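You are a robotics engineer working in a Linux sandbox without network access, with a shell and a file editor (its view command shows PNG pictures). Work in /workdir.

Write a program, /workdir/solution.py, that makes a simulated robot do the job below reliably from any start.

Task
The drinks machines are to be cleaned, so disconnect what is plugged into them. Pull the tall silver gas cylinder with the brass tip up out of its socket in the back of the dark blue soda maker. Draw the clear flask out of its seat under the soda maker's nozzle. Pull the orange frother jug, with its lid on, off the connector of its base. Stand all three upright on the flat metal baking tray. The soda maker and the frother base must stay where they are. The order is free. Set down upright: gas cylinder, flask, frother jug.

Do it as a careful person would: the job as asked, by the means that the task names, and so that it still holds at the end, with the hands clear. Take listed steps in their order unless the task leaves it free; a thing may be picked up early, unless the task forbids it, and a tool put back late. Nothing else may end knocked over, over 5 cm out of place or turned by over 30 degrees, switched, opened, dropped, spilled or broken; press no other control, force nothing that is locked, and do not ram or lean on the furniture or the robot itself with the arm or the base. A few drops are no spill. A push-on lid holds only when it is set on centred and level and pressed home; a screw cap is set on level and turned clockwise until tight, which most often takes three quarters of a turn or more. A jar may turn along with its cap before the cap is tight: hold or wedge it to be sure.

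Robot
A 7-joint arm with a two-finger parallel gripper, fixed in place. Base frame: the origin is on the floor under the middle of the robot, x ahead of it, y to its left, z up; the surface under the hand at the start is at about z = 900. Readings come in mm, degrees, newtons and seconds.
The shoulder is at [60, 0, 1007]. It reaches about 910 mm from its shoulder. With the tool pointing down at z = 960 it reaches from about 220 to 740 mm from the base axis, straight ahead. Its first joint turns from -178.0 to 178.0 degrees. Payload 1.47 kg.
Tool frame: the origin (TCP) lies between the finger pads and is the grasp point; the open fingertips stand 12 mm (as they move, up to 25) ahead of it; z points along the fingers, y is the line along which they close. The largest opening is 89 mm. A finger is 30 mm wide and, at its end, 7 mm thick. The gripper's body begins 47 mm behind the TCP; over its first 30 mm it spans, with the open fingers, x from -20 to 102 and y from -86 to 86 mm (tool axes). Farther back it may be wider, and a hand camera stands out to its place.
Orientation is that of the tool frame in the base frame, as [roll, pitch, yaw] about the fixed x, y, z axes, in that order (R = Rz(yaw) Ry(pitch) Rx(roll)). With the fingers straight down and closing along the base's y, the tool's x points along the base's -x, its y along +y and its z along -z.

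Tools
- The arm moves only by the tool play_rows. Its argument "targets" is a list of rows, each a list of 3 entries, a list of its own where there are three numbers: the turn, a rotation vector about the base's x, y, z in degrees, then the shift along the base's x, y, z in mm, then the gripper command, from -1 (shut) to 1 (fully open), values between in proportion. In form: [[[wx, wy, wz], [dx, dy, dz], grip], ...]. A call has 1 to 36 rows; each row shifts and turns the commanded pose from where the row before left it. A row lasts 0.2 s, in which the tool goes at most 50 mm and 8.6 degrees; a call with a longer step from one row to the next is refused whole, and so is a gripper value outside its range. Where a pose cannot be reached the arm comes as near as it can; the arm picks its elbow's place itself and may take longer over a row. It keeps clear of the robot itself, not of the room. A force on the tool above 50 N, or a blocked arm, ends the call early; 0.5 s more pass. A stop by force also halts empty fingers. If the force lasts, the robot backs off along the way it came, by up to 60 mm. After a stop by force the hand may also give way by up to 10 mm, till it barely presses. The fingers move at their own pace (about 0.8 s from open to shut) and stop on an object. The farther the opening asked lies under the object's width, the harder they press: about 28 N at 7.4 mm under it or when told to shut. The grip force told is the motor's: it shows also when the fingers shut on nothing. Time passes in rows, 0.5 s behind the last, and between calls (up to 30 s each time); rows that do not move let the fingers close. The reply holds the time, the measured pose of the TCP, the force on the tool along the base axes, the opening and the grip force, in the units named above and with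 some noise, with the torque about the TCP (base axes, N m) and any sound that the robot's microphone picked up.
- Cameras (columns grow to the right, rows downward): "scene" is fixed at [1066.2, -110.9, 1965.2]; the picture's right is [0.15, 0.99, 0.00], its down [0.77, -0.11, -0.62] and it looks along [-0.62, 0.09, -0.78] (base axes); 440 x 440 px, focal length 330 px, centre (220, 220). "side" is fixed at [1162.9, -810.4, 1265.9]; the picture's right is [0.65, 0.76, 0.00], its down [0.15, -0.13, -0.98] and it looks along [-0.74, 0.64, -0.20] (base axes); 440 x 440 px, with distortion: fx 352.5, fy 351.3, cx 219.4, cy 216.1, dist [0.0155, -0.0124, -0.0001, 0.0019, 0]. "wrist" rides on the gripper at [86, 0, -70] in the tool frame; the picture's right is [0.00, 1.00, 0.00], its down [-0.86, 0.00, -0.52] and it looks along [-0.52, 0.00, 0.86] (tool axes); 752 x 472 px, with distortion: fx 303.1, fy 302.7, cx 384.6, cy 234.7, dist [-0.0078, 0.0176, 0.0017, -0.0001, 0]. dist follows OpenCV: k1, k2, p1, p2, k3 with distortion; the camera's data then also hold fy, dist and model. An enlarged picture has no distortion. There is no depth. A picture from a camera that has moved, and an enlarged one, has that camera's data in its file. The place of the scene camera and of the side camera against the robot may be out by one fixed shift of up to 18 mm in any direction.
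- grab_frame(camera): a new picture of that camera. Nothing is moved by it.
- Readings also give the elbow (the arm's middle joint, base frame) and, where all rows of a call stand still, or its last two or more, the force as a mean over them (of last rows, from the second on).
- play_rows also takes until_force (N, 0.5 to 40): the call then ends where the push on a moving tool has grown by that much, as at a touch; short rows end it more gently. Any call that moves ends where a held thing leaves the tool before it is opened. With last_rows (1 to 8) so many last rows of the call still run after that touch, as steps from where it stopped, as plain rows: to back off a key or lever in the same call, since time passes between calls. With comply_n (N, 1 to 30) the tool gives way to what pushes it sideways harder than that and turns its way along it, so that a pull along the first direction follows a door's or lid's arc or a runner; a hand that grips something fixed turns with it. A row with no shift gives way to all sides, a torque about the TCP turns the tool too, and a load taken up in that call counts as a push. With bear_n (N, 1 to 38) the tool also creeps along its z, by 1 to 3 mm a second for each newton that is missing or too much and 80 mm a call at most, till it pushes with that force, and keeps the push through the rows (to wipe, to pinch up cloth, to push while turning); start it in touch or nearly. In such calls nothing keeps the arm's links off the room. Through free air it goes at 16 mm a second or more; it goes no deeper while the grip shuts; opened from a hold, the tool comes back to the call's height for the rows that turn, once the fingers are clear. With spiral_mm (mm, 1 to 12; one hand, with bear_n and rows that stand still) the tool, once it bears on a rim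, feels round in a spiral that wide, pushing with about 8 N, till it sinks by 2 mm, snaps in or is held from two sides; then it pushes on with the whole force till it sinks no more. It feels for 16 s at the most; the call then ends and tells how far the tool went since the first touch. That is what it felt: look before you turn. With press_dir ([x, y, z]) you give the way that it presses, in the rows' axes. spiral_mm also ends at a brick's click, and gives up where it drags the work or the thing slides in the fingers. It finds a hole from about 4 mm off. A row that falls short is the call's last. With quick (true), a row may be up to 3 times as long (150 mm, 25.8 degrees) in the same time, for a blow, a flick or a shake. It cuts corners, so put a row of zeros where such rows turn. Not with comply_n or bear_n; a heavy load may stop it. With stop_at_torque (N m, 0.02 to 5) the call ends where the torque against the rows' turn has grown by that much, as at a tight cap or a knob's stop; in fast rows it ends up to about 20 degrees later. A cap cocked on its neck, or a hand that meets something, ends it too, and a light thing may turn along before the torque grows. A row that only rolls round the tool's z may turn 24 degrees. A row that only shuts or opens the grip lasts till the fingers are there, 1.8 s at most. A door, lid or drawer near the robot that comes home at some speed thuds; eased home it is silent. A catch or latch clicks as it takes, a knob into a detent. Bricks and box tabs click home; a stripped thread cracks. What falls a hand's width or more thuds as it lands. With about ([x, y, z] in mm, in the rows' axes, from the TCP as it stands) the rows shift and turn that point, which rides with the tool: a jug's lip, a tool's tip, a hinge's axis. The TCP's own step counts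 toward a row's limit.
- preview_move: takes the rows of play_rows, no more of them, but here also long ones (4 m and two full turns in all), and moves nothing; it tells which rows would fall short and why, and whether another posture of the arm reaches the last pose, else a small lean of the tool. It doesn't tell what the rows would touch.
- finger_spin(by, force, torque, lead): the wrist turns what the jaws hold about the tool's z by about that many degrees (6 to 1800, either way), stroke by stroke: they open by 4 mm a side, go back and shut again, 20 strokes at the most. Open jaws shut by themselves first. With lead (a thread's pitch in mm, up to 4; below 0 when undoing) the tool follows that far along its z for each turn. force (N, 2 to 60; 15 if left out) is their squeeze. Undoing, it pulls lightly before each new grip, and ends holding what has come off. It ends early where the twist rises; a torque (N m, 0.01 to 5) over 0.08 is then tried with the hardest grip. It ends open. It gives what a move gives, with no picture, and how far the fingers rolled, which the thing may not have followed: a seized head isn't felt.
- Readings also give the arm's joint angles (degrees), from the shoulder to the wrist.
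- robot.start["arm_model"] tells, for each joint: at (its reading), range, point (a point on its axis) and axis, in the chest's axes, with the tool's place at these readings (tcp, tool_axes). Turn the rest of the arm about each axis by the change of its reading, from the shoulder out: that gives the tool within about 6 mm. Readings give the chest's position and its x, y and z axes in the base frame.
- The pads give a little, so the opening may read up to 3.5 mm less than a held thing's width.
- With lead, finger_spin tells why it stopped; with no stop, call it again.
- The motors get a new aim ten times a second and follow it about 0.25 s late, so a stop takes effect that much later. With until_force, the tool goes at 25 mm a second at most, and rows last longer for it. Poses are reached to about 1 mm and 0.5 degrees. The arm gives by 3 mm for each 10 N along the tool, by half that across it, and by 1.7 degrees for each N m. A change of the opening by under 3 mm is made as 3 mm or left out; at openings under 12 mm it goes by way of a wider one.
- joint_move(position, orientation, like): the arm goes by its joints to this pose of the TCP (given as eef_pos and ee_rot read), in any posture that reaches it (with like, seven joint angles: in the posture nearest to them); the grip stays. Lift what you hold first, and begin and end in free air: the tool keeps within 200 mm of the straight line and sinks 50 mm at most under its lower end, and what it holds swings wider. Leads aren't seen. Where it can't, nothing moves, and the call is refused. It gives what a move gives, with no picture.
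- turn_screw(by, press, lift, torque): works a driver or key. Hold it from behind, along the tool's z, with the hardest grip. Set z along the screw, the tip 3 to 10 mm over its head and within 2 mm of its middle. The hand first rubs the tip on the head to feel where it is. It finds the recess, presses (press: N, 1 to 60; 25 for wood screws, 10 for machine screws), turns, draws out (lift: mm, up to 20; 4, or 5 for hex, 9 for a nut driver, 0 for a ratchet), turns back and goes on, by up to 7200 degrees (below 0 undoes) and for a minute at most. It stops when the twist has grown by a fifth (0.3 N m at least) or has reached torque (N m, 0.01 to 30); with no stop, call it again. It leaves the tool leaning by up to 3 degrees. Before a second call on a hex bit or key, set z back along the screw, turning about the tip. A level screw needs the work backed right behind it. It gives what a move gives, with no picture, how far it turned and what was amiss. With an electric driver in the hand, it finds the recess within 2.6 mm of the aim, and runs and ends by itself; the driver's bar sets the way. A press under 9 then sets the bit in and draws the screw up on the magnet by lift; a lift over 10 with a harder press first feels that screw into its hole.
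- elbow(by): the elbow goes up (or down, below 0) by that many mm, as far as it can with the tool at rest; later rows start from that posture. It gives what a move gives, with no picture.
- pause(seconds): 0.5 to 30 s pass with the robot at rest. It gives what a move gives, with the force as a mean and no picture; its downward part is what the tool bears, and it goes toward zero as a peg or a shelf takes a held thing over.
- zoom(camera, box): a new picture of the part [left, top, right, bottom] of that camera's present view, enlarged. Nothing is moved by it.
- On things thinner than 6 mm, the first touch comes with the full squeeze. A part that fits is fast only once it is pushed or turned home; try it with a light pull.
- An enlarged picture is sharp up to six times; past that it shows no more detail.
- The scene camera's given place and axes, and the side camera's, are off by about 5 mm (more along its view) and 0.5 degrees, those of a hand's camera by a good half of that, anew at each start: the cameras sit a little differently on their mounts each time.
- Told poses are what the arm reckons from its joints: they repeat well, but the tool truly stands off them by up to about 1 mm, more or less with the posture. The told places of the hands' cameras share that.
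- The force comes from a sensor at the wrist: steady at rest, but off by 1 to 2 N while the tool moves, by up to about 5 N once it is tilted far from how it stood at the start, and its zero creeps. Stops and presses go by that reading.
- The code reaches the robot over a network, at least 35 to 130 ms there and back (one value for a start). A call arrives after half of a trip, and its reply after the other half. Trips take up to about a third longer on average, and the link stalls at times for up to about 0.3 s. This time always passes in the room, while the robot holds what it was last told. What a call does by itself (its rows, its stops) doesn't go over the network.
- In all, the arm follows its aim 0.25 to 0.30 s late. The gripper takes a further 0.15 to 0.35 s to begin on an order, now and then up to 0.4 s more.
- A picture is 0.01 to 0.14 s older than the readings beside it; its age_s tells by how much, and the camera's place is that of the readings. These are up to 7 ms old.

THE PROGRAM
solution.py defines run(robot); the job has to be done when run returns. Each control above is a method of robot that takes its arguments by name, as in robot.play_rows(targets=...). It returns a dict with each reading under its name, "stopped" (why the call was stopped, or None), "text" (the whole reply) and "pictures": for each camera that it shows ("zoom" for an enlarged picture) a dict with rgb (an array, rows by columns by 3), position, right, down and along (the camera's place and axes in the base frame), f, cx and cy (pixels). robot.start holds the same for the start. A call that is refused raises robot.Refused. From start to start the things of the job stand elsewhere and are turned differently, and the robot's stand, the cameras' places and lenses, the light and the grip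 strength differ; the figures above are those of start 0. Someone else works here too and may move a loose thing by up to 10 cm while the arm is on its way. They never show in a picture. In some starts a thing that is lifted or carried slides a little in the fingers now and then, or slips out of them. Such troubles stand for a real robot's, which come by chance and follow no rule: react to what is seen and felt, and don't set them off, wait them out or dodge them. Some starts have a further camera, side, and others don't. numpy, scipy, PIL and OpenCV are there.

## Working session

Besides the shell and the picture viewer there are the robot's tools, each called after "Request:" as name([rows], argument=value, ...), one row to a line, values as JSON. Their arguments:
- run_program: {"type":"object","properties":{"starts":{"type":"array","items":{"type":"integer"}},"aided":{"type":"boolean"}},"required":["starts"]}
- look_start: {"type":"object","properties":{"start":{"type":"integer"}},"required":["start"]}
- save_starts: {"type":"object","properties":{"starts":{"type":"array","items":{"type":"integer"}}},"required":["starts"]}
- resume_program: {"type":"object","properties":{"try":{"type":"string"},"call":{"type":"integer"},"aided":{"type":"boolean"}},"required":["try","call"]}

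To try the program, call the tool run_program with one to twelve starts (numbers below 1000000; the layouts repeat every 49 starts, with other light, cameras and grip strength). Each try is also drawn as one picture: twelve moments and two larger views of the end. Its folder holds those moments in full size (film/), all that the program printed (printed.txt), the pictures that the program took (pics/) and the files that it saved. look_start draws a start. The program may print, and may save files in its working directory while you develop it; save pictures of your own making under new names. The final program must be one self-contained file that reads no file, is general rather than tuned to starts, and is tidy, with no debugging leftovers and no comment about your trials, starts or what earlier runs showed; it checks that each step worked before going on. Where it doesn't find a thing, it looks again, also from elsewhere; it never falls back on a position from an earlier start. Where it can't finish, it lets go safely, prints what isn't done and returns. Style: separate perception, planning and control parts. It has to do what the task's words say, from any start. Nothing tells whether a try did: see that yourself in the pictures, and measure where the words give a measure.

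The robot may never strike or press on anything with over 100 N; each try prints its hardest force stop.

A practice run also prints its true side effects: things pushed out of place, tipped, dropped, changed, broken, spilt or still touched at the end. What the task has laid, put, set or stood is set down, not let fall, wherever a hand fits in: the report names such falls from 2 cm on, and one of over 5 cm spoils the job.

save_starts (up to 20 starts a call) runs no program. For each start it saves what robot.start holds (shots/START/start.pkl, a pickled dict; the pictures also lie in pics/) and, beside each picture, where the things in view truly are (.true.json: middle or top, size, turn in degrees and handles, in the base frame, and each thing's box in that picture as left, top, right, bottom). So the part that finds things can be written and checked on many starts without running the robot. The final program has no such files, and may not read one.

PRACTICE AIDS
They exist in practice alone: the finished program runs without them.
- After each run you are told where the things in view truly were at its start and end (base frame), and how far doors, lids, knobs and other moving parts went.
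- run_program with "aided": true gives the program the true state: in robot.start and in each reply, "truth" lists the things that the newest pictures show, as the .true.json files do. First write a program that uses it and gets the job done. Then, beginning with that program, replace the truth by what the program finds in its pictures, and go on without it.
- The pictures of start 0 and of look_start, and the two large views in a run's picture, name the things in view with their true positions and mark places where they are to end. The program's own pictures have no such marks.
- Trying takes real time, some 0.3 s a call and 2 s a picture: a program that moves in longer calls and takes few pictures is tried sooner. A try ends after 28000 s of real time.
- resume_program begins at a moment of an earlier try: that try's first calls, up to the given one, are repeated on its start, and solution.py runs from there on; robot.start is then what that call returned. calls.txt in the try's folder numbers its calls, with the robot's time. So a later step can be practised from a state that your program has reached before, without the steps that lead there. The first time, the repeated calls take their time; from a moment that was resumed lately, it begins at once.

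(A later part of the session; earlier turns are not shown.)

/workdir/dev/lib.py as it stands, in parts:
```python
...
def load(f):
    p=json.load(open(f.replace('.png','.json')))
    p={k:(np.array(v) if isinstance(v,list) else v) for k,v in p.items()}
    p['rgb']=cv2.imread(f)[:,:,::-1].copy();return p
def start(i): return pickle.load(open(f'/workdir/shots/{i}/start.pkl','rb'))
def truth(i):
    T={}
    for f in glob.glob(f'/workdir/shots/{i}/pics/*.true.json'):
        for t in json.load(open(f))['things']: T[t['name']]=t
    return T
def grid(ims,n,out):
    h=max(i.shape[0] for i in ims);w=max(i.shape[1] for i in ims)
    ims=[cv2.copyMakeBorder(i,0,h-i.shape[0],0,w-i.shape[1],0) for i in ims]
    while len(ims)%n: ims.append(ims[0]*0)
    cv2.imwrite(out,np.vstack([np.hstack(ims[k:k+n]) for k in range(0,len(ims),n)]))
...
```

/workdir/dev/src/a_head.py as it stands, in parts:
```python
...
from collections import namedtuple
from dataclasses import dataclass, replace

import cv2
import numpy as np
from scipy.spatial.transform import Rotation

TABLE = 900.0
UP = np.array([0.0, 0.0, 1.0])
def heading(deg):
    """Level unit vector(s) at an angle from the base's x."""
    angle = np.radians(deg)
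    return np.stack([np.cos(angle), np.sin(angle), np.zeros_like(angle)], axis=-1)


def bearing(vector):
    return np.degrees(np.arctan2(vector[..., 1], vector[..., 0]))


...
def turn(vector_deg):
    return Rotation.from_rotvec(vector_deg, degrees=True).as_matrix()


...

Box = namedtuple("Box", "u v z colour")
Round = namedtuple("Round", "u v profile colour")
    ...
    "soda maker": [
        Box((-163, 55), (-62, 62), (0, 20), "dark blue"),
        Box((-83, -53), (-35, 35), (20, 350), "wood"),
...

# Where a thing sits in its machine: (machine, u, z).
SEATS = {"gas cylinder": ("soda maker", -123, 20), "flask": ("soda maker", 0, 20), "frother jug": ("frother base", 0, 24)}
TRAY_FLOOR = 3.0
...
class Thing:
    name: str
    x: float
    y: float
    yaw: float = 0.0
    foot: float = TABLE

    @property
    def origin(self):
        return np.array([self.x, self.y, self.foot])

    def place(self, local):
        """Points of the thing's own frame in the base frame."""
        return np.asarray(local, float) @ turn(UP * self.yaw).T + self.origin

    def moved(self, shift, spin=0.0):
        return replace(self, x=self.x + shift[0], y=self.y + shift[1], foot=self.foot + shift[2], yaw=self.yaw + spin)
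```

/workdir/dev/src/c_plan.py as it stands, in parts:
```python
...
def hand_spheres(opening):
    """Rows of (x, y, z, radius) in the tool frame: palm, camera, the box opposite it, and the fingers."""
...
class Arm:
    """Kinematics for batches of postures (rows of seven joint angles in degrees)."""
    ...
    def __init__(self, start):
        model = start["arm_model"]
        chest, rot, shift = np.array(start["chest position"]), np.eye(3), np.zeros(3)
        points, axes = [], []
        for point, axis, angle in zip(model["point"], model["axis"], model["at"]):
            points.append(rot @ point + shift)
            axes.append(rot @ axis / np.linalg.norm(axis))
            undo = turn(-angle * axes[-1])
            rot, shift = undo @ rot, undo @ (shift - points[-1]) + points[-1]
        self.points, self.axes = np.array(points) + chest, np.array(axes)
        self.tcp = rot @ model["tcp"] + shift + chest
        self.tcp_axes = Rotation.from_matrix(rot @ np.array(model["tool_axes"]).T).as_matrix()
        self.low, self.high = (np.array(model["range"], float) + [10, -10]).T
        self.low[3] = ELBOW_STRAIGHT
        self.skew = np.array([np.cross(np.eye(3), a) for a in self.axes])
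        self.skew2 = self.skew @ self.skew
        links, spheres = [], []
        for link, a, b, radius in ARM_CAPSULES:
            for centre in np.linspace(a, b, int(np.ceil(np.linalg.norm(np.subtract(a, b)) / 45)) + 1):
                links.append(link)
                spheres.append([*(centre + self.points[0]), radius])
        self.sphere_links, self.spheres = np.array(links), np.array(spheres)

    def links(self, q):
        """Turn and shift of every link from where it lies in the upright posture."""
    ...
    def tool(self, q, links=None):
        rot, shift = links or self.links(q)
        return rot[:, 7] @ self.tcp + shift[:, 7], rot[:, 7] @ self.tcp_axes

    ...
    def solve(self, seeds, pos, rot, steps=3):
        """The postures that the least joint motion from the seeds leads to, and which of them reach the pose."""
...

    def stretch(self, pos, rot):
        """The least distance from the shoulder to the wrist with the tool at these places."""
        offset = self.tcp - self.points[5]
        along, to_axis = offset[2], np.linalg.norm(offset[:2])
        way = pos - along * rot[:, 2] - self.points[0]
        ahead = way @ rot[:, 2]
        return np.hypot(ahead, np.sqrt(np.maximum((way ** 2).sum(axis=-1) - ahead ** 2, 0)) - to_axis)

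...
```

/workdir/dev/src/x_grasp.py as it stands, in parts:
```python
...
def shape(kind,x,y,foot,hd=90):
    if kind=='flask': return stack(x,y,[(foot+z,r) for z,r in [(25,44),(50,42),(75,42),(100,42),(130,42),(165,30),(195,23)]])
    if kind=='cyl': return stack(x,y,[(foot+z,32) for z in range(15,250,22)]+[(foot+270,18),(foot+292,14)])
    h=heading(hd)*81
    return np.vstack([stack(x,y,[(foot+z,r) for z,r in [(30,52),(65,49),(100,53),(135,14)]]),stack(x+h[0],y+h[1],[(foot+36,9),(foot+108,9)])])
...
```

```bash
cd /workdir && grep -h -E 'escape|look' runs/016_start*/printed.txt | cut -c1-100 | tr '\n' ';' | cut -c1-2500; ls runs/016_start1
python3 - <<'E'
s=open('dev/src/a_head.py').read()
a=s.index('Box = namedtuple');b=s.index('# Where a thing sits')
s=s[:a]+'''Box = namedtuple("Box", "u v z corner bevel colour")
Round = namedtuple("Round", "u v profile colour")
Rod = namedtuple("Rod", "start end radius colour")

SHAPES = {
    "soda maker": [
        Box((-163, 55), (-62, 62), (0, 20), 12, 4, "dark blue"),
        Box((-83, -53), (-35, 35), (20, 350), 6, 6, "wood"),
        Box((-51.5, 43), (-37, 37), (271, 325), 9, 9, "dark blue"),
        Round(0, 0, ((325, 16), (331, 16)), "white"),
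        Round(0, 0, ((266, 24), (271, 24)), "black"),
        Rod((43, -25, 290), (70, -25, 290), 5, "metal"),
        Rod((43, 25, 290), (70, 25, 290), 5, "metal"),
        Rod((70, -25, 290), (70, 25, 290), 5, "metal"),
        Round(-123, 0, ((20, 38), (60, 38)), "dark blue")],
    "gas cylinder": [
        Round(0, 0, ((0, 30), (78, 30)), "metal"),
        Round(0, 0, ((78, 30), (197, 30)), "dark blue"),
        Round(0, 0, ((197, 30), (240, 30), (257, 21), (275, 12)), "metal"),
        Round(0, 0, ((275, 12), (285, 12)), "metal"),
        Round(0, 0, ((285, 11), (305, 11)), "brass")],
    "flask": [
        Round(0, 0, ((0, 40), (140, 40), (192, 21)), "clear"),
        Round(0, 0, ((192, 21), (215, 21)), "clear")],
    "frother jug": [
        Round(0, 0, ((0, 46), (125, 46)), "orange"),
        Round(0, 0, ((125, 41), (128, 41)), "smoked"),
        Round(0, 0, ((128, 11), (147, 11)), "black"),
        Rod((81, 0, 36), (81, 0, 108), 6, "black"),
        Rod((46, 0, 108), (81, 0, 108), 6, "black"),
        Rod((46, 0, 36), (81, 0, 36), 6, "black")],
    "frother base": [Round(0, 0, ((0, 58), (24, 58)), "orange")],
    "tray": [Box((-135, 135), (-195, 195), (15, 18), 18, 1, "metal")],
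    "citrus press": [
        Box((-115, 115), (-75, 75), (0, 20), 30, 5, "green"),
        Round(-75, 0, ((20, 13), (330, 13)), "metal"),
        Box((-100, 40), (-25, 25), (330, 390), 10, 10, "green"),
        Round(15, 0, ((313, 10), (430, 10)), "metal"),
        Round(15, 0, ((287, 45), (313, 20)), "metal"),
        Round(15, 0, ((150, 35), (185, 55)), "metal"),
        Rod((-35, 25, 360), (-35, 50, 360), 9, "metal"),
        Rod((-35, 50, 360), (-60, 50, 535), 7, "metal"),
        Rod((-60, 50, 535), (-75, 50, 630), 12, "wood")]}

'''+s[b:]
s=s.replace('''    foot: float = TABLE

''','''    foot: float = TABLE
    seated: tuple = ()

''').replace('''    def moved(self''','''    def members(self):
        """The thing itself and what sits in it."""
        return [replace(self, seated=())] + [self.member(name) for name in self.seated]

    def member(self, name):
        x, y, foot = self.place(SEATS[name])
        return Thing(name, x, y, self.yaw, foot)

    def moved(self''').replace('''# Where a thing sits in its machine: (machine, u, z).
SEATS = {"gas cylinder": ("soda maker", -123, 20), "flask": ("soda maker", 0, 20), "frother jug": ("frother base", 0, 24)}''','''# Where a thing sits in its machine's frame.
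SEATS = {"gas cylinder": (-123, 0, 20), "flask": (0, 0, 20), "frother jug": (0, 0, 24)}''').replace('''from dataclasses import dataclass, replace
''','''from dataclasses import dataclass, replace
from functools import cache
from itertools import product
''').replace('from scipy.spatial.transform','from scipy.spatial import ConvexHull\nfrom scipy.spatial.transform')
open('dev/src/a_head.py','w').write(s)
E
cat > dev/src/b_see.py <<'E'
# =============================================================================
# Perception
# =============================================================================

def unit(vectors):
    return vectors / (np.linalg.norm(vectors, axis=-1, keepdims=True) + 1e-9)


def directions(step, elevations):
    """Unit vectors all round at each elevation: (elevations, azimuths, 3)."""
    return np.array([np.cos(e) * heading(np.arange(0, 360, step)) + np.sin(e) * UP for e in np.radians(elevations)])


def corners_of(part):
    """Points whose convex hull is the part."""
    ball = directions(22.5, (-90, -60, -30, 0, 30, 60, 90))
    if isinstance(part, Round):
        return np.vstack([(part.u, part.v, z) + radius * heading(np.arange(0, 360, 9)) for z, radius in part.profile])
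    if isinstance(part, Rod):
        return np.vstack([end + part.radius * ball.reshape(-1, 3) for end in (part.start, part.end)])
    inset = np.array([1, -1])
    inner = product(part.u + inset * part.corner, part.v + inset * part.corner, part.z + inset * part.bevel)
    rounding = (part.bevel * ball + (part.corner - part.bevel) * ball[3]).reshape(-1, 3)
    return np.vstack([corner + rounding for corner in inner])


# Points on a thing's outline with their tangents, and points on its coloured faces with their colours.
Sight = namedtuple("Sight", "outline tangents outline_share patches colours patch_share")


class Model:
    """Points spread over the edges and faces of a thing and what sits in it, in the thing's frame."""

    BOUNDS = np.vstack([directions(22.5, (-45, 0, 45)).reshape(-1, 3), UP, -UP])
    SPACING, PATCH = 4.0, 150.0

    def __init__(self, name, seated):
        rng, edges, patches, self.bounds = np.random.default_rng(0), [], [], []
        for member in Thing(name, 0, 0, 0, 0, seated).members():
            for part in SHAPES[member.name]:
                corners = member.place(corners_of(part)).round(3)
                hull, index = ConvexHull(corners), len(self.bounds)
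                normals, faces = hull.equations[:, :3], corners[hull.simplices]
                self.bounds.append((corners @ self.BOUNDS.T).max(axis=0) - 1.0 if part.colour != "clear" else np.full(len(self.BOUNDS), -np.inf))
                face, k = np.nonzero(hull.neighbors > np.arange(len(faces))[:, None])
                a, b, other = faces[face, (k + 1) % 3], faces[face, (k + 2) % 3], hull.neighbors[face, k]
                bent = (normals[face] * normals[other]).sum(axis=1) < 0.9999
                i = self._spread(bent * np.linalg.norm(b - a, axis=1) / self.SPACING, rng)
                edges.append(np.column_stack([a[i] + (b - a)[i] * rng.random((len(i), 1)), unit(b - a)[i],
                                              normals[face[i]], normals[other[i]], np.full(len(i), index)]))
                if part.colour in COLOURS:
                    areas = np.linalg.norm(np.cross(faces[:, 1] - faces[:, 0], faces[:, 2] - faces[:, 0]), axis=1) / 2
                    i = self._spread(areas / self.PATCH, rng)
                    points = (faces[i] * rng.dirichlet((1, 1, 1), len(i))[..., None]).sum(axis=1)
                    patches.append(np.column_stack([points, normals[i], np.full((len(i), 2), (list(COLOURS).index(part.colour), index))]))
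        self.bounds = np.array(self.bounds)
        self.edges = rng.permutation(np.vstack(edges))
        self.patches = rng.permutation(np.vstack(patches + [np.zeros((0, 8))]))

    @staticmethod
    def _spread(counts, rng):
        return np.repeat(np.arange(len(counts)), (counts + rng.random(len(counts))).astype(int))

    def hides(self, eye, points, parts=None):
        """Which points lie behind a part other than their own, as seen from the eye."""
        at_eye, rate = self.BOUNDS @ eye, (points - eye) @ self.BOUNDS.T + 1e-9
        crossing = ((self.bounds - at_eye).astype(np.float32) / rate[:, None].astype(np.float32))
        enter = np.where(rate[:, None] < 0, crossing, 0).max(axis=2)
        leave = np.where(rate[:, None] > 0, crossing, 1).min(axis=2)
        through = np.maximum(enter, 0) < np.minimum(leave, 1)
        if parts is not None:
            through[np.arange(len(points)), parts.astype(int)] = False
        return through.any(axis=1)

    def seen_from(self, eye, count):
        """Up to `count` points of the outline and of the coloured faces that the thing itself doesn't hide."""
        ways = eye - self.edges[:, :3]
        edges = self.edges[(ways * self.edges[:, 6:9]).sum(axis=1) * (ways * self.edges[:, 9:12]).sum(axis=1) < 0][:count]
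        facing = (unit(eye - self.patches[:, :3]) * self.patches[:, 3:6]).sum(axis=1)
        patches = self.patches[facing > np.linspace(0.15, 1, 7)[np.arange(len(facing)) % 7] - 0.05][:count]
        return (rows[~self.hides(eye, rows[:, :3], rows[:, -1])] for rows in (edges, patches))


@cache
def model_of(name, seated):
    return Model(name, seated)


COLOURS = {"dark blue": 0, "wood": 0, "orange": 0, "green": 0, "black": 0, "brass": 0}


class View:
    """A picture with its camera's place, and the spheres of the robot that may stand in its way."""

    def __init__(self, camera, picture, robot_spheres):
        self.camera, self.robot_spheres = camera, robot_spheres
        self.told_eye = np.array(picture["position"], float)
        self.told_axes = np.column_stack([picture[axis] for axis in ("right", "down", "along")])
        self.eye, self.axes = self.told_eye, self.told_axes
        self.focal = np.array([picture["f"], picture.get("fy", picture["f"])])
        self.centre = np.array([picture["cx"], picture["cy"]]) - 0.5
        rgb = np.ascontiguousarray(picture["rgb"], np.uint8)
        if "dist" in picture:
            lens = np.column_stack([np.diag([*self.focal, 1])[:, :2], [*self.centre, 1]])
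            rgb = cv2.undistort(rgb, lens, np.array(picture["dist"], float))
        self.rgb = rgb
        self.light = np.log(rgb.astype(np.float32) + 12)
        self.size = np.array(rgb.shape[1::-1])

    def correct(self, error):
        """Moves the camera from its told place by a shift and a turn in its own axes."""
        self.eye, self.axes = self.told_eye + self.told_axes @ error[:3], self.told_axes @ turn(error[3:])

    def project(self, points):
        local = (points - self.eye) @ self.axes
        return local[..., :2] / np.maximum(local[..., 2:], 1) * self.focal + self.centre

    def shows(self, points, others=()):
        """Which points lie in the picture, hidden neither by the robot nor by the other things."""
        pixels, ways = self.project(points), points - self.eye
        free = (pixels > 5).all(axis=1) & (pixels < self.size - 6).all(axis=1) & (ways @ self.axes[:, 2] > 30)
        centres, radii = self.robot_spheres[:, :3] - self.eye, self.robot_spheres[:, 3]
        along = unit(ways) @ centres.T
        aside = (centres ** 2).sum(axis=1) - along ** 2
        free &= ~((aside < (radii + 3) ** 2) & (along > radii + 10) & (along < np.linalg.norm(ways, axis=1)[:, None])).any(axis=1)
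        for other in others:
            free[free] = ~model_of(other.name, other.seated).hides(other.local(self.eye), other.local(points[free]))
        return free

    def sight(self, thing, others=(), count=400):
        """What this view would show of the thing, and what share that is of all that faces the camera."""
        edges, patches = model_of(thing.name, thing.seated).seen_from(thing.local(self.eye), count)
        on_edge, on_face = (self.shows(thing.place(rows[:, :3]), others) for rows in (edges, patches))
        return Sight(edges[on_edge, :3], edges[on_edge, 3:6], on_edge.sum() / max(1, len(edges)),
                     patches[on_face, :3], patches[on_face, 6].astype(int), on_face.sum() / max(1, len(patches)))
E
python3 - <<'E'
s=open('/workdir/dev/src/a_head.py').read()
s=s.replace('''    def members(self):''','''    def local(self, points):
        return (points - self.origin) @ turn(UP * self.yaw)

    def members(self):''')
open('/workdir/dev/src/a_head.py','w').write(s)
s=open('/workdir/dev/src/c_plan.py').read()
s=s.replace('''    def stretch(self, pos, rot):''','''    def bulk(self, q, hand):
        """Rows of (x, y, z, radius): the spheres of the arm and the hand in one posture."""
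        (rot,), (shift,) = self.links(q)
        (pos,), (axes,) = self.tool(q)
        centres = (rot[self.sphere_links] @ self.spheres[:, :3, None])[..., 0] + shift[self.sphere_links]
        return np.column_stack([np.vstack([centres, hand[:, :3] @ axes.T + pos]), np.r_[self.spheres[:, 3], hand[:, 3]]])

    def stretch(self, pos, rot):''')
open('/workdir/dev/src/c_plan.py','w').write(s)
E
cat > dev/data.py <<'E'
import sys,os,pickle,glob; sys.path.insert(0,'/workdir/dev')
import numpy as np, cv2, lib
exec('\n'.join(open(f'/workdir/dev/src/{p}.py').read() for p in ('a_head','b_see','c_plan')))
def bodies(T):
    f=np.array(T['soda flask']['centre']);c=np.array(T['gas cylinder']['centre']);j=T['frother jug'];m=np.array(T['soda maker']['centre'])
    yaw=float(bearing(f-c));p=T['lever citrus press']['centre'];t=T['baking tray']
    o=(f+c+123*heading(yaw)+m+54*heading(yaw))/3
    jy=j['yaw'];jc=np.array(j['centre'])-22*heading(jy)
    L=[Thing('soda maker',*o[:2],yaw,seated=('flask','gas cylinder')),Thing('frother base',*jc[:2],jy,seated=('frother jug',)),
       Thing('tray',*t['centre'][:2],t['yaw']+90),Thing('citrus press',*p[:2],T['lever citrus press']['yaw']-90)]
    return {t.name:t for t in L}
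def survey(d):
    D=pickle.load(open(f'/workdir/runs/{d}/data.pkl','rb'));arm=Arm(D['start'])
    return [View(s['camera'],s['picture'],arm.bulk(s['q'],hand_spheres(s['opening']))) for s in D['shots']],bodies(D['shots'][-1]['T'])
def first(i):
    st=lib.start(i);arm=Arm(st);b=arm.bulk(np.array(st['joint angles']),hand_spheres(st['gripper_width']))
    return [View(c,p,b) for c,p in st['pictures'].items()],bodies(lib.truth(i))
DEV=[i for i in range(30) if i!=23]
SUR=[f'016_start{i}' for i in (1,3,4,5,8,9)]
def overlay(v,B,sc=2,crop=None,pad=20,patches=False):
    im=cv2.resize(v.rgb[:,:,::-1],None,fx=sc,fy=sc,interpolation=cv2.INTER_CUBIC);box=None
    for n,t in B.items():
        s=v.sight(t,[o for o in B.values() if o is not t],3000);uv=(v.project(t.place(s.outline))+0.5)*sc-0.5
        for p in uv: cv2.circle(im,tuple((p*8).round().astype(int)),8,(255,0,255),-1,cv2.LINE_AA,3)
        if patches:
            for p in (v.project(t.place(s.patches))+0.5)*sc: cv2.circle(im,tuple(p.astype(int)),1,(0,255,255),-1)
        if n==crop and len(uv): box=np.maximum(uv.min(0)-pad,0).astype(int),(uv.max(0)+pad).astype(int)
    return im if box is None else im[box[0][1]:box[1][1],box[0][0]:box[1][0]]
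E
cat > /tmp/t.py <<'E'
exec(open('/workdir/dev/data.py').read())
import time
ims=[]
for d in SUR[:4]:
    V,B=survey(d);W=[v for v in V if v.camera=='wrist']
    t=time.time();ims+=[overlay(v,B,2,'soda maker') for v in (W[3],W[4])];print(time.time()-t,len(W))
lib.grid([i[:760,:480] for i in ims],4,'/tmp/v.png')
E
python3 /tmp/t.py
```

```text
escape [20.118757] [-62.   3.  43.   0.   0.   0.   0.] 45.09465;look citrus press 16 1 0.9;look tray 22 1 3.1;look soda maker 10 1 0.6;look soda maker 7 1 0.8;look frother jug 11 1 0.7;look frother jug 0 None 0.1;look soda maker 19 1 0.4;escape [55.38891] [-18.  17.  71.   0.   0.   0.   0.] 73.52916;look citrus press 19 2 5.9;look tray 18 1 0.7;look soda maker 12 2 5.3;look soda maker 1 3 8.1;look frother jug 4 2 2.6;look frother jug 0 None 0.1;look soda maker 15 1 0.6;escape [36.754463] [ 58. -24.  41.   0.   0.   0.   0.] 73.597046;look citrus press 12 2 4.0;look tray 20 3 3.9;look soda maker 13 2 5.4;look soda maker 7 1 0.4;look frother jug 11 1 0.2;look frother jug 0 None 0.1;look soda maker 19 1 0.4;escape [51.367676] [-17.  52.  52.   0.   0.   0.   0.] 79.7498;look citrus press 22 2 5.4;look tray 9 1 0.4;look soda maker 23 2 4.7;look soda maker 0 None 0.1;look frother jug 2 2 2.6;look frother jug 0 None 0.1;look soda maker 13 2 3.9;escape [30.013962] [ -5. -26.  70.   0.   0.   0.   0.] 44.91998;look citrus press 5 2 6.3;look tray 23 1 0.4;look soda maker 14 5 7.1;look soda maker 3 2 3.6;look frother jug 6 1 2.9;look frother jug 0 None 0.1;look soda maker 12 1 0.4;escape [50.78174] [62. 41. -5.  0.  0.  0.  0.] 53.506836;look citrus press 7 3 3.2;look tray 11 4 3.7;look soda maker 18 2 3.4;look soda maker 10 1 2.8;look frother jug 8 1 0.6;look frother jug 0 None 0.2;look soda maker 15 2 3.3;
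calls.txt
data.pkl
film
film.png
pics
printed.txt
solution.py
0.1991894245147705 7
0.07703328132629395 7
0.08901309967041016 7
0.1021122932434082 6
```

View /tmp/v.png

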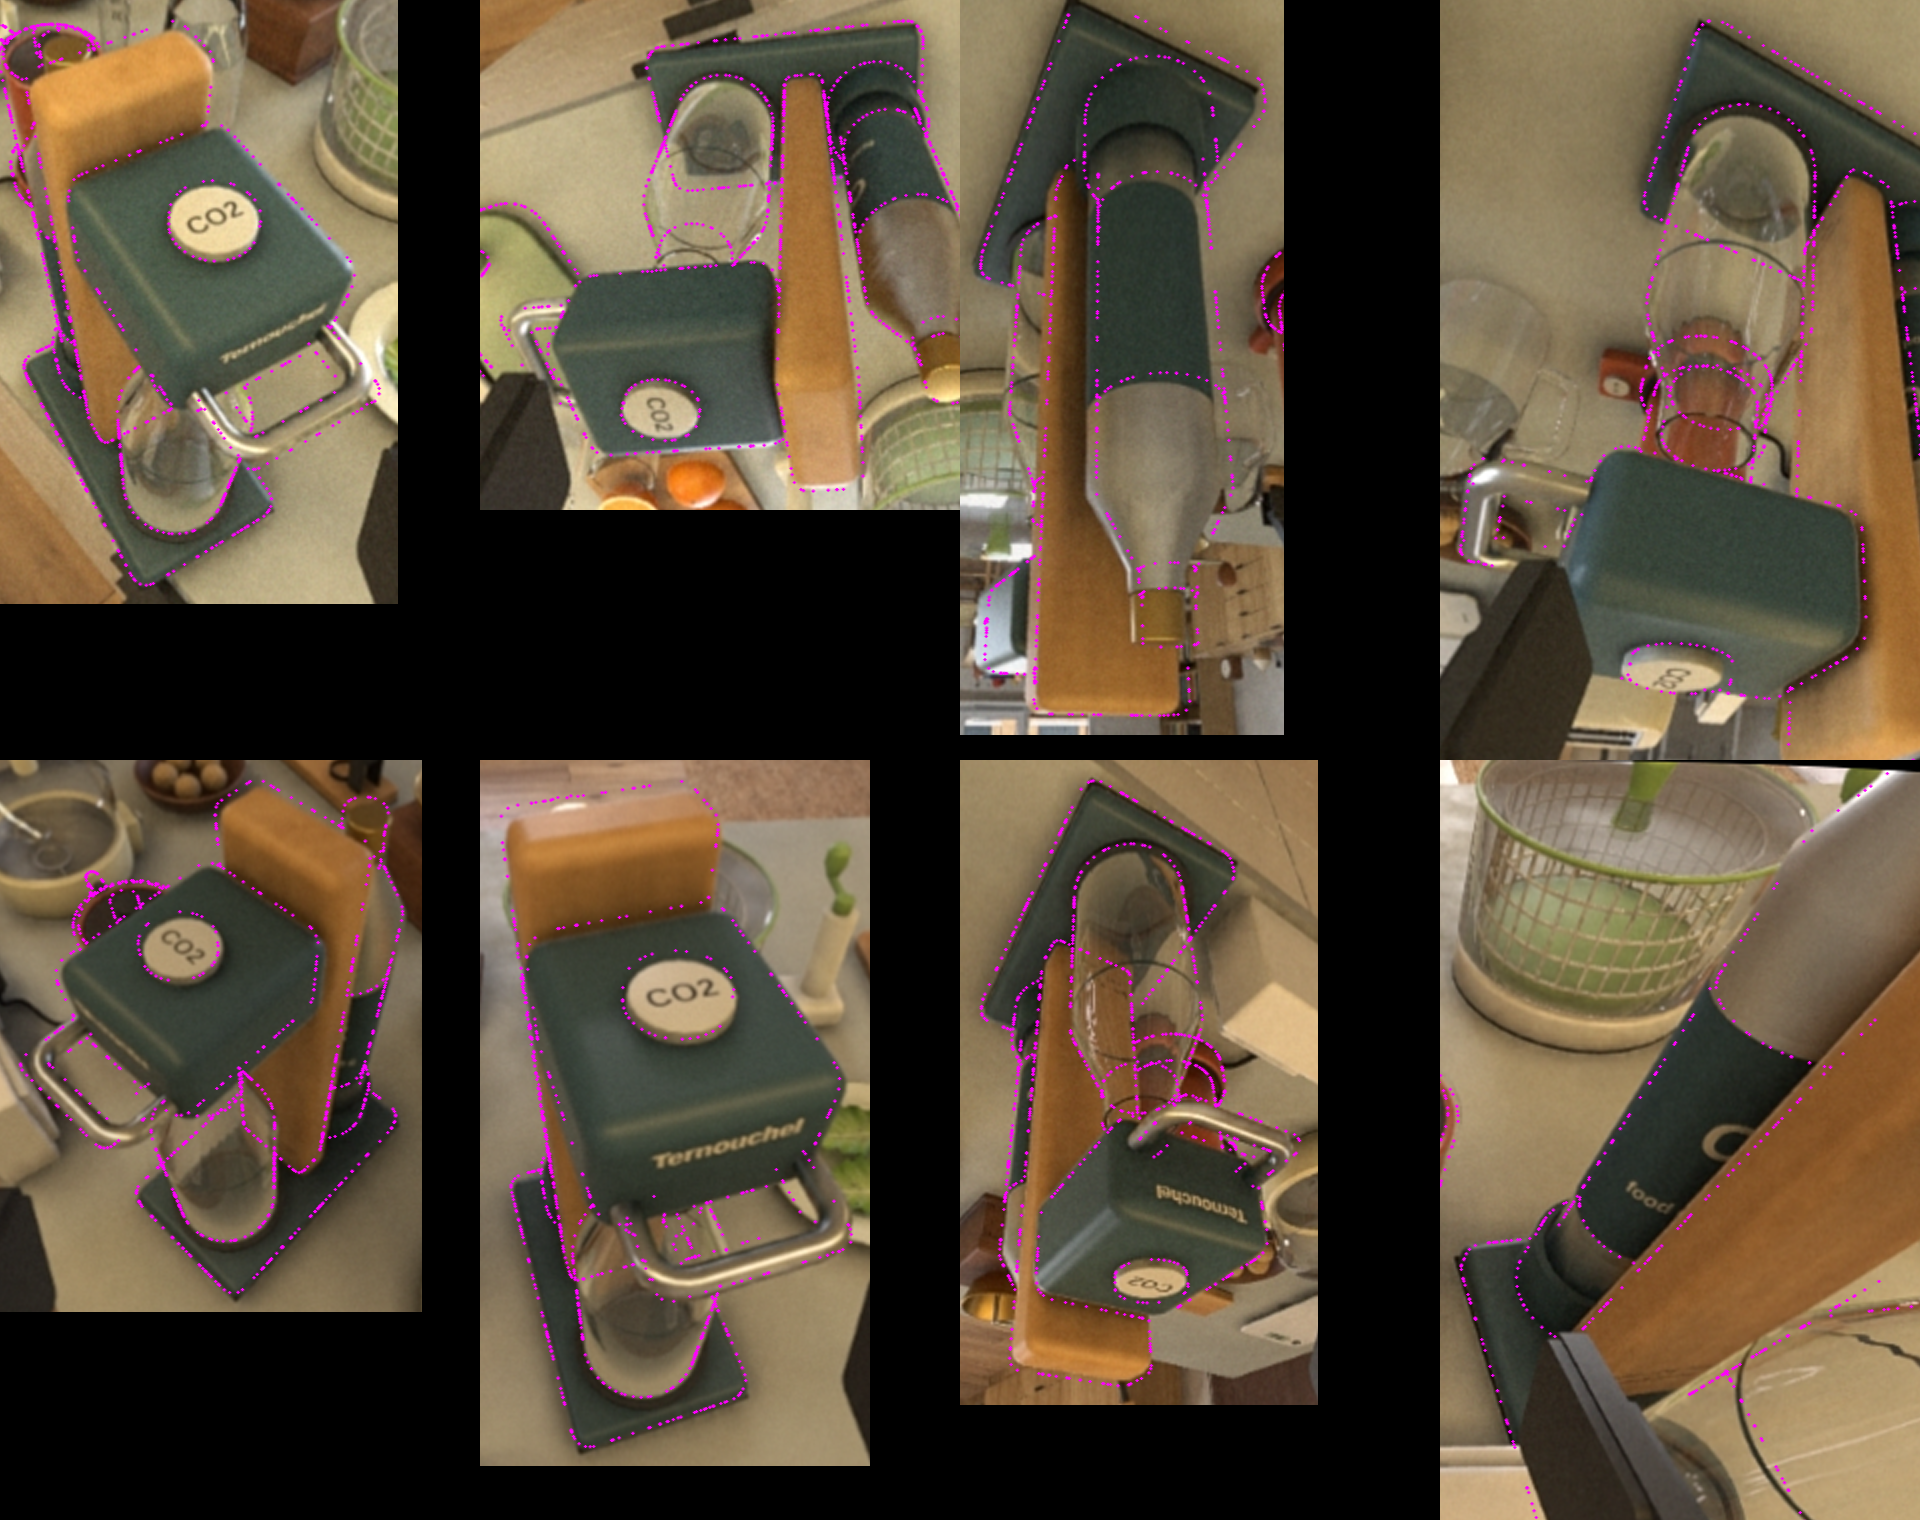

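```bash
cd /workdir && cat >> dev/src/b_see.py <<'E'

    def across(self, thing, sight):
        """The pixels of an outline, and the unit directions across it."""
        pixels = self.project(thing.place(sight.outline))
        return pixels, unit(self.project(thing.place(sight.outline + sight.tangents)) - pixels) @ [[0, 1], [-1, 0]]

    def edges_near(self, thing, sight, window):
        """For each point of the outline the direction across it, how far along that an edge lies, and how clear it is."""
        pixels, normals = self.across(thing, sight)
        steps = np.arange(-2 * window - 1, 2 * window + 1.1, 0.5)
        profile = 0
        for aside in (-1.5, 0, 1.5):
            line = (pixels + aside * normals @ [[0, 1], [-1, 0]])[:, None] + steps[:, None] * normals[:, None]
            profile = profile + cv2.remap(self.smooth, line.astype(np.float32), None, cv2.INTER_LINEAR) / 3
        slope = np.linalg.norm(profile[:, 2:] - profile[:, :-2], axis=2)
        before, peak, after = slope[:, :-2], slope[:, 1:-1], slope[:, 2:]
        clear = peak ** 2 / (peak ** 2 + EDGE_SLOPE ** 2) * (peak >= np.maximum(before, after))
        best = np.arange(len(pixels)), np.argmax(clear * np.sqrt(peak) * np.exp(-0.5 * (steps[2:-2] / window) ** 2), axis=1)
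        offset = steps[2:-2][best[1]] + 0.25 * np.clip((after - before) / (2 * peak - before - after + 1e-6), -1, 1)[best]
        return normals, (pixels * normals).sum(axis=1) + offset, clear[best]


EDGE_SLOPE = 6.0


class Estimate:
    """Where the things stand and how the cameras are off, with the joint uncertainty of it all (a Kalman filter)."""

    CAMERA_DOUBT = {"scene": (12, 0.5), "side": (12, 0.5), "wrist": (2.5, 0.3)}
    INDEPENDENT = 12

    def __init__(self):
        self.things, self.errors = {}, {camera: np.zeros(6) for camera in self.CAMERA_DOUBT}
        self.slots = {camera: 6 * i + np.arange(6) for i, camera in enumerate(self.errors)}
        self.slots.update({name: 18 + 3 * i + np.arange(3) for i, name in enumerate(SHAPES)})
        self.covariance = np.diag(np.r_[np.repeat(list(self.CAMERA_DOUBT.values()), 3), np.ones(3 * len(SHAPES))] ** 2)

    def put(self, thing, doubt, yaw_doubt):
        """Takes a thing to be at a new place, known to within these doubts."""
        self.things[thing.name], slot = thing, self.slots[thing.name]
        self.covariance[slot], self.covariance[:, slot] = 0, 0
        self.covariance[slot, slot] = np.square([doubt, doubt, yaw_doubt])

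    def others(self, name):
        return [thing for thing in self.things.values() if thing.name != name]

    def doubt(self, name):
        """The spread of a thing's place in mm, a degree counting as 1.5."""
        slot = self.slots[name]
        return np.sqrt(self.covariance[slot, slot] @ [1, 1, 1.5 ** 2])

    def _placed(self, view, name, step):
        view.correct(self.errors[view.camera] + step[self.slots[view.camera]])
        x, y, yaw = step[self.slots[name]]
        return self.things[name].moved((x, y, 0), yaw)

    def fuse(self, view, shown):
        """Fits the outlines of things to the edges of a view, beginning where it seems to show them."""
        camera = self.slots[view.camera]
        self.covariance[camera, camera] += np.repeat(self.CAMERA_DOUBT[view.camera], 3) ** 2 / 40
        prior, step = np.linalg.inv(self.covariance), np.zeros(len(self.covariance))
        for window in (4, 3, 2, 1.5, 1.5):
            sights = {thing.name: view.sight(thing, self.others(thing.name)) for thing in shown}
            edges = {thing.name: view.edges_near(thing, sights[thing.name], window) for thing in shown if len(sights[thing.name].outline)}
            for repeat in range(4):
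                information, pull = prior.copy(), np.zeros(len(step))
                for name, (normals, places, clear) in edges.items():
                    used = np.r_[camera, self.slots[name]]
                    trials = step + 0.1 * np.vstack([np.eye(len(step))[used], 0 * step])
                    fits = np.array([(view.project(self._placed(view, name, trial).place(sights[name].outline)) * normals).sum(axis=1) for trial in trials])
                    slopes, miss = (fits[:-1] - fits[-1]) / 0.1, places - fits[-1]
                    scale = view.focal[0] / np.linalg.norm(self.things[name].place(sights[name].outline) - view.eye, axis=1)
                    noise = 0.5 ** 2 + (0.6 * scale) ** 2
                    trust = 1 / (1 + miss ** 2 / (noise + (window / 3) ** 2)) if step.any() else 1
                    weighted = slopes * clear * trust / noise * self.INDEPENDENT * sights[name].outline_share / len(miss)
                    information[np.ix_(used, used)] += weighted @ slopes.T
                    pull[used] += weighted @ (miss + step[used] @ slopes)
                step = np.linalg.solve(information, pull)
            shown = [self._placed(view, thing.name, step) for thing in shown]
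        self.things = {name: self._placed(view, name, step) for name in self.things}
        self.errors = {camera: error + step[self.slots[camera]] for camera, error in self.errors.items()}
        self.covariance = np.linalg.inv(information)
E
sed -i 's/        self.rgb = rgb$/        self.rgb, self.smooth = rgb, cv2.GaussianBlur(rgb.astype(np.float32), (0, 0), 0.7)/' dev/src/b_see.py
cat >> dev/data.py <<'E'
def calibrated(d):
    V,B=survey(d);W=[v for v in V if v.camera=='wrist'];E=Estimate()
    for rep in range(2):
        for v in W:
            for t in B.values(): E.put(t,0.5,0.3)
            v.correct(E.errors['wrist']);E.fuse(v,list(B.values()));v.correct(E.errors['wrist'])
    return W,B,E
E
cat > dev/shape.py <<'E'
exec(open('/workdir/dev/data.py').read())
from scipy.optimize import least_squares
def pack(p):
    if isinstance(p,Box): return [*p.u,p.v[1],*p.z,p.corner,p.bevel]
    if isinstance(p,Round): return [p.u,*np.ravel(p.profile)]
    return [*p.start,*p.end,p.radius]
def unpack(p,x):
    if isinstance(p,Box): return p._replace(u=tuple(x[:2]),v=(-x[2],x[2]),z=tuple(x[3:5]),corner=max(x[5],x[6]),bevel=max(0.2,x[6]))
    if isinstance(p,Round): return p._replace(u=x[0],profile=tuple(map(tuple,np.reshape(x[1:],(-1,2)))))
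    return p._replace(start=tuple(x[:3]),end=tuple(x[3:6]),radius=x[6])
R={}
for d in SUR:
    W,B,E=calibrated(d);print(d,E.errors['wrist'].round(2))
    for v in W:
        for t in B.values():
            rows,_=model_of(t.name,t.seated).seen_from(t.local(v.eye),3000)
            rows=rows[v.shows(t.place(rows[:,:3]),[o for o in B.values() if o is not t])]
            rows=rows[np.linalg.norm(t.place(rows[:,:3])-v.eye,axis=1)<750]
            if len(rows)<10: continue
            s=Sight(rows[:,:3],rows[:,3:6],1,0,0,0);px,n=v.across(t,s);n,pl,cl=v.edges_near(t,s,float(sys.argv[1]))
            q=px+n*(pl-(px*n).sum(1))[:,None];ray=np.c_[(q-v.centre)/v.focal,np.ones(len(q))]@v.axes.T@turn(UP*t.yaw)
            m=unit(np.cross(ray,rows[:,3:6]));m*=np.sign((m*(rows[:,6:9]+rows[:,9:12])).sum(1))[:,None]
            k=0
            for mem in t.members():
                e=mem.local(v.eye)
                for j,p in enumerate(SHAPES[mem.name]):
                    s=(rows[:,-1]==k)&(cl>0.4);k+=1
                    R.setdefault((mem.name,j),[]).append(np.c_[m[s],m[s]@e])
for (name,j),r in R.items():
    r=np.vstack(r);p=SHAPES[name][j];x0=np.array(pack(p),float)
    if len(r)<30: continue
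    f=lambda x:np.r_[(corners_of(unpack(p,x))@r[:,:3].T).max(0)-r[:,3],(x-x0)*0.25]
    x=least_squares(f,x0,loss='cauchy',f_scale=0.8,diff_step=None,x_scale=1).x
    print(name,j,len(r),f'{np.median(abs(f(x0))):.2f}->{np.median(abs(f(x))):.2f}',x0,'->',x.round(1))
E
python3 dev/shape.py 2.5
```

```text
016_start1 [ 0.25  1.23 -5.66  0.31  0.16 -0.14]
016_start3 [ 3.84 -1.6  -5.31  0.04  0.14  0.11]
016_start4 [ 0.6  -1.73 -2.51  0.1  -0.3  -0.02]
016_start5 [ 0.03 -0.68 -7.06 -0.19 -0.1   0.04]
016_start8 [ 1.49  0.04 -4.72 -0.08 -0.11 -0.08]
016_start9 [-1.44 -1.63  0.72  0.17  0.03 -0.02]
soda maker 0 2949 1.04->0.63 [-163.   55.   62.    0.   20.   12.    4.] -> [-162.6   55.    62.2   -2.    15.7    8.6    2.8]
soda maker 1 3734 0.62->0.49 [-83. -53.  35.  20. 350.   6.   6.] -> [-83.3 -53.2  36.1  21.9 350.3   7.7   6.4]
soda maker 2 1673 1.08->0.50 [-51.5  43.   37.  271.  325.    9.    9. ] -> [-51.5  41.6  39.2 272.4 325.2   9.    9.1]
soda maker 3 580 0.81->0.47 [  0. 325.  16. 331.  16.] -> [  0.3 326.1  15.1 331.4  15.7]
soda maker 4 39 0.58->0.38 [  0. 266.  24. 271.  24.] -> [ -0.3 266.4  24.3 271.   24. ]
soda maker 5 205 1.30->0.86 [ 43. -25. 290.  70. -25. 290.   5.] -> [ 43.9 -25.3 292.2  69.1 -26.9 291.8   3.8]
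soda maker 6 194 0.88->0.64 [ 43.  25. 290.  70.  25. 290.   5.] -> [ 41.6  25.7 289.5  70.3  24.4 290.    4. ]
soda maker 7 371 0.58->0.59 [ 70. -25. 290.  70.  25. 290.   5.] -> [ 70.4 -25.1 289.8  69.6  25.2 290.8   4.4]
soda maker 8 857 0.83->0.85 [-123.   20.   38.   60.   38.] -> [-122.8   19.5   38.    60.2   38. ]
flask 0 2568 0.70->0.53 [  0.   0.  40. 140.  40. 192.  21.] -> [ -0.1   5.4  40.2 141.4  39.8 193.8  20.7]
flask 1 412 1.04->0.98 [  0. 192.  21. 215.  21.] -> [ -0.1 192.6  21.4 214.7  21.1]
gas cylinder 0 401 0.72->0.61 [ 0.  0. 30. 78. 30.] -> [ 0.6  0.  30.  79.9 30.4]
gas cylinder 1 1572 0.58->0.46 [  0.  78.  30. 197.  30.] -> [ -0.   80.7  30.2 198.4  30.2]
gas cylinder 2 1283 0.79->0.51 [  0. 197.  30. 240.  30. 257.  21. 275.  12.] -> [ -0.2 200.1  30.1 241.1  29.9 257.   21.  275.8  12.1]
gas cylinder 3 182 0.81->0.64 [  0. 275.  12. 285.  12.] -> [ -0.5 274.9  11.2 285.2  11.8]
gas cylinder 4 370 0.53->0.43 [  0. 285.  11. 305.  11.] -> [ -0.4 284.8  11.  305.4  10.8]
frother base 0 1394 0.89->0.77 [ 0.  0. 58. 24. 58.] -> [ 0.1 -0.4 57.7 29.1 54. ]
frother jug 0 2647 1.06->0.87 [  0.   0.  46. 125.  46.] -> [ -0.1  -7.6  44.5 122.9  45.8]
frother jug 1 1338 0.52->0.40 [  0. 125.  41. 128.  41.] -> [ -0.2 126.   41.8 126.8  41.7]
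frother jug 2 420 1.09->0.63 [  0. 128.  11. 147.  11.] -> [  0.2 129.6  10.2 147.7   9.8]
frother jug 3 694 1.07->0.44 [ 81.   0.  36.  81.   0. 108.   6.] -> [ 80.7  -0.8  36.8  82.6   1.1 104.4   4. ]
frother jug 4 395 1.25->0.82 [ 46.   0. 108.  81.   0. 108.   6.] -> [ 46.5  -1.4 109.5  78.6   2.2 106.9   4.1]
frother jug 5 177 1.40->0.60 [46.  0. 36. 81.  0. 36.  6.] -> [45.4 -0.7 32.8 80.2 -0.3 38.4  4.2]
tray 0 4128 0.86->0.81 [-135.  135.  195.   15.   18.   18.    1.] -> [-134.8  134.6  194.5   16.4   17.2   19.9    0.4]
citrus press 0 3498 2.46->1.93 [-115.  115.   75.    0.   20.   30.    5.] -> [-112.9  112.1   76.6    3.4   18.5   28.8    5.5]
citrus press 1 2499 1.40->0.61 [-75.  20.  13. 330.  13.] -> [-77.   16.   11.9 330.   11.9]
citrus press 2 792 1.23->0.67 [-100.   40.   25.  330.  390.   10.   10.] -> [-99.4  37.1  27.1 330.8 390.2  10.   10.3]
citrus press 3 183 0.99->0.74 [ 15. 313.  10. 430.  10.] -> [ 16.  312.9   8.3 430.8   8. ]
citrus press 4 450 0.88->0.84 [ 15. 287.  45. 313.  20.] -> [ 15.3 286.4  44.5 312.6  20.4]
citrus press 5 1214 1.59->1.18 [ 15. 150.  35. 185.  55.] -> [ 14.8 149.9  34.7 183.8  54.1]
citrus press 6 47 1.26->0.46 [-35.  25. 360. -35.  50. 360.   9.] -> [-35.   25.  360.7 -34.3  51.2 360.5   7. ]
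citrus press 7 311 0.88->0.49 [-35.  50. 360. -60.  50. 535.   7.] -> [-36.5  50.9 359.8 -59.7  50.2 535.    6. ]
```

```bash
cd /workdir && cat > /tmp/t.py <<'E'
exec(open('/workdir/dev/data.py').read())
ims=[]
for d in (SUR[0],SUR[2],SUR[5]):
    W,B,E=calibrated(d)
    v=min(W,key=lambda v:np.linalg.norm(v.eye-B['frother base'].origin)+1000*(v.sight(B['frother base']).outline_share<0.7))
    ims.append(overlay(v,B,4,'frother base',60)[:640,:640])
for d in (SUR[0],SUR[2],SUR[5]):
    W,B,E=calibrated(d)
    ims.append(overlay(W[1],B,1.6,'citrus press',30)[:760,:640])
lib.grid(ims,3,'/tmp/v.png')
E
python3 /tmp/t.py
```

```text
(no output)
```

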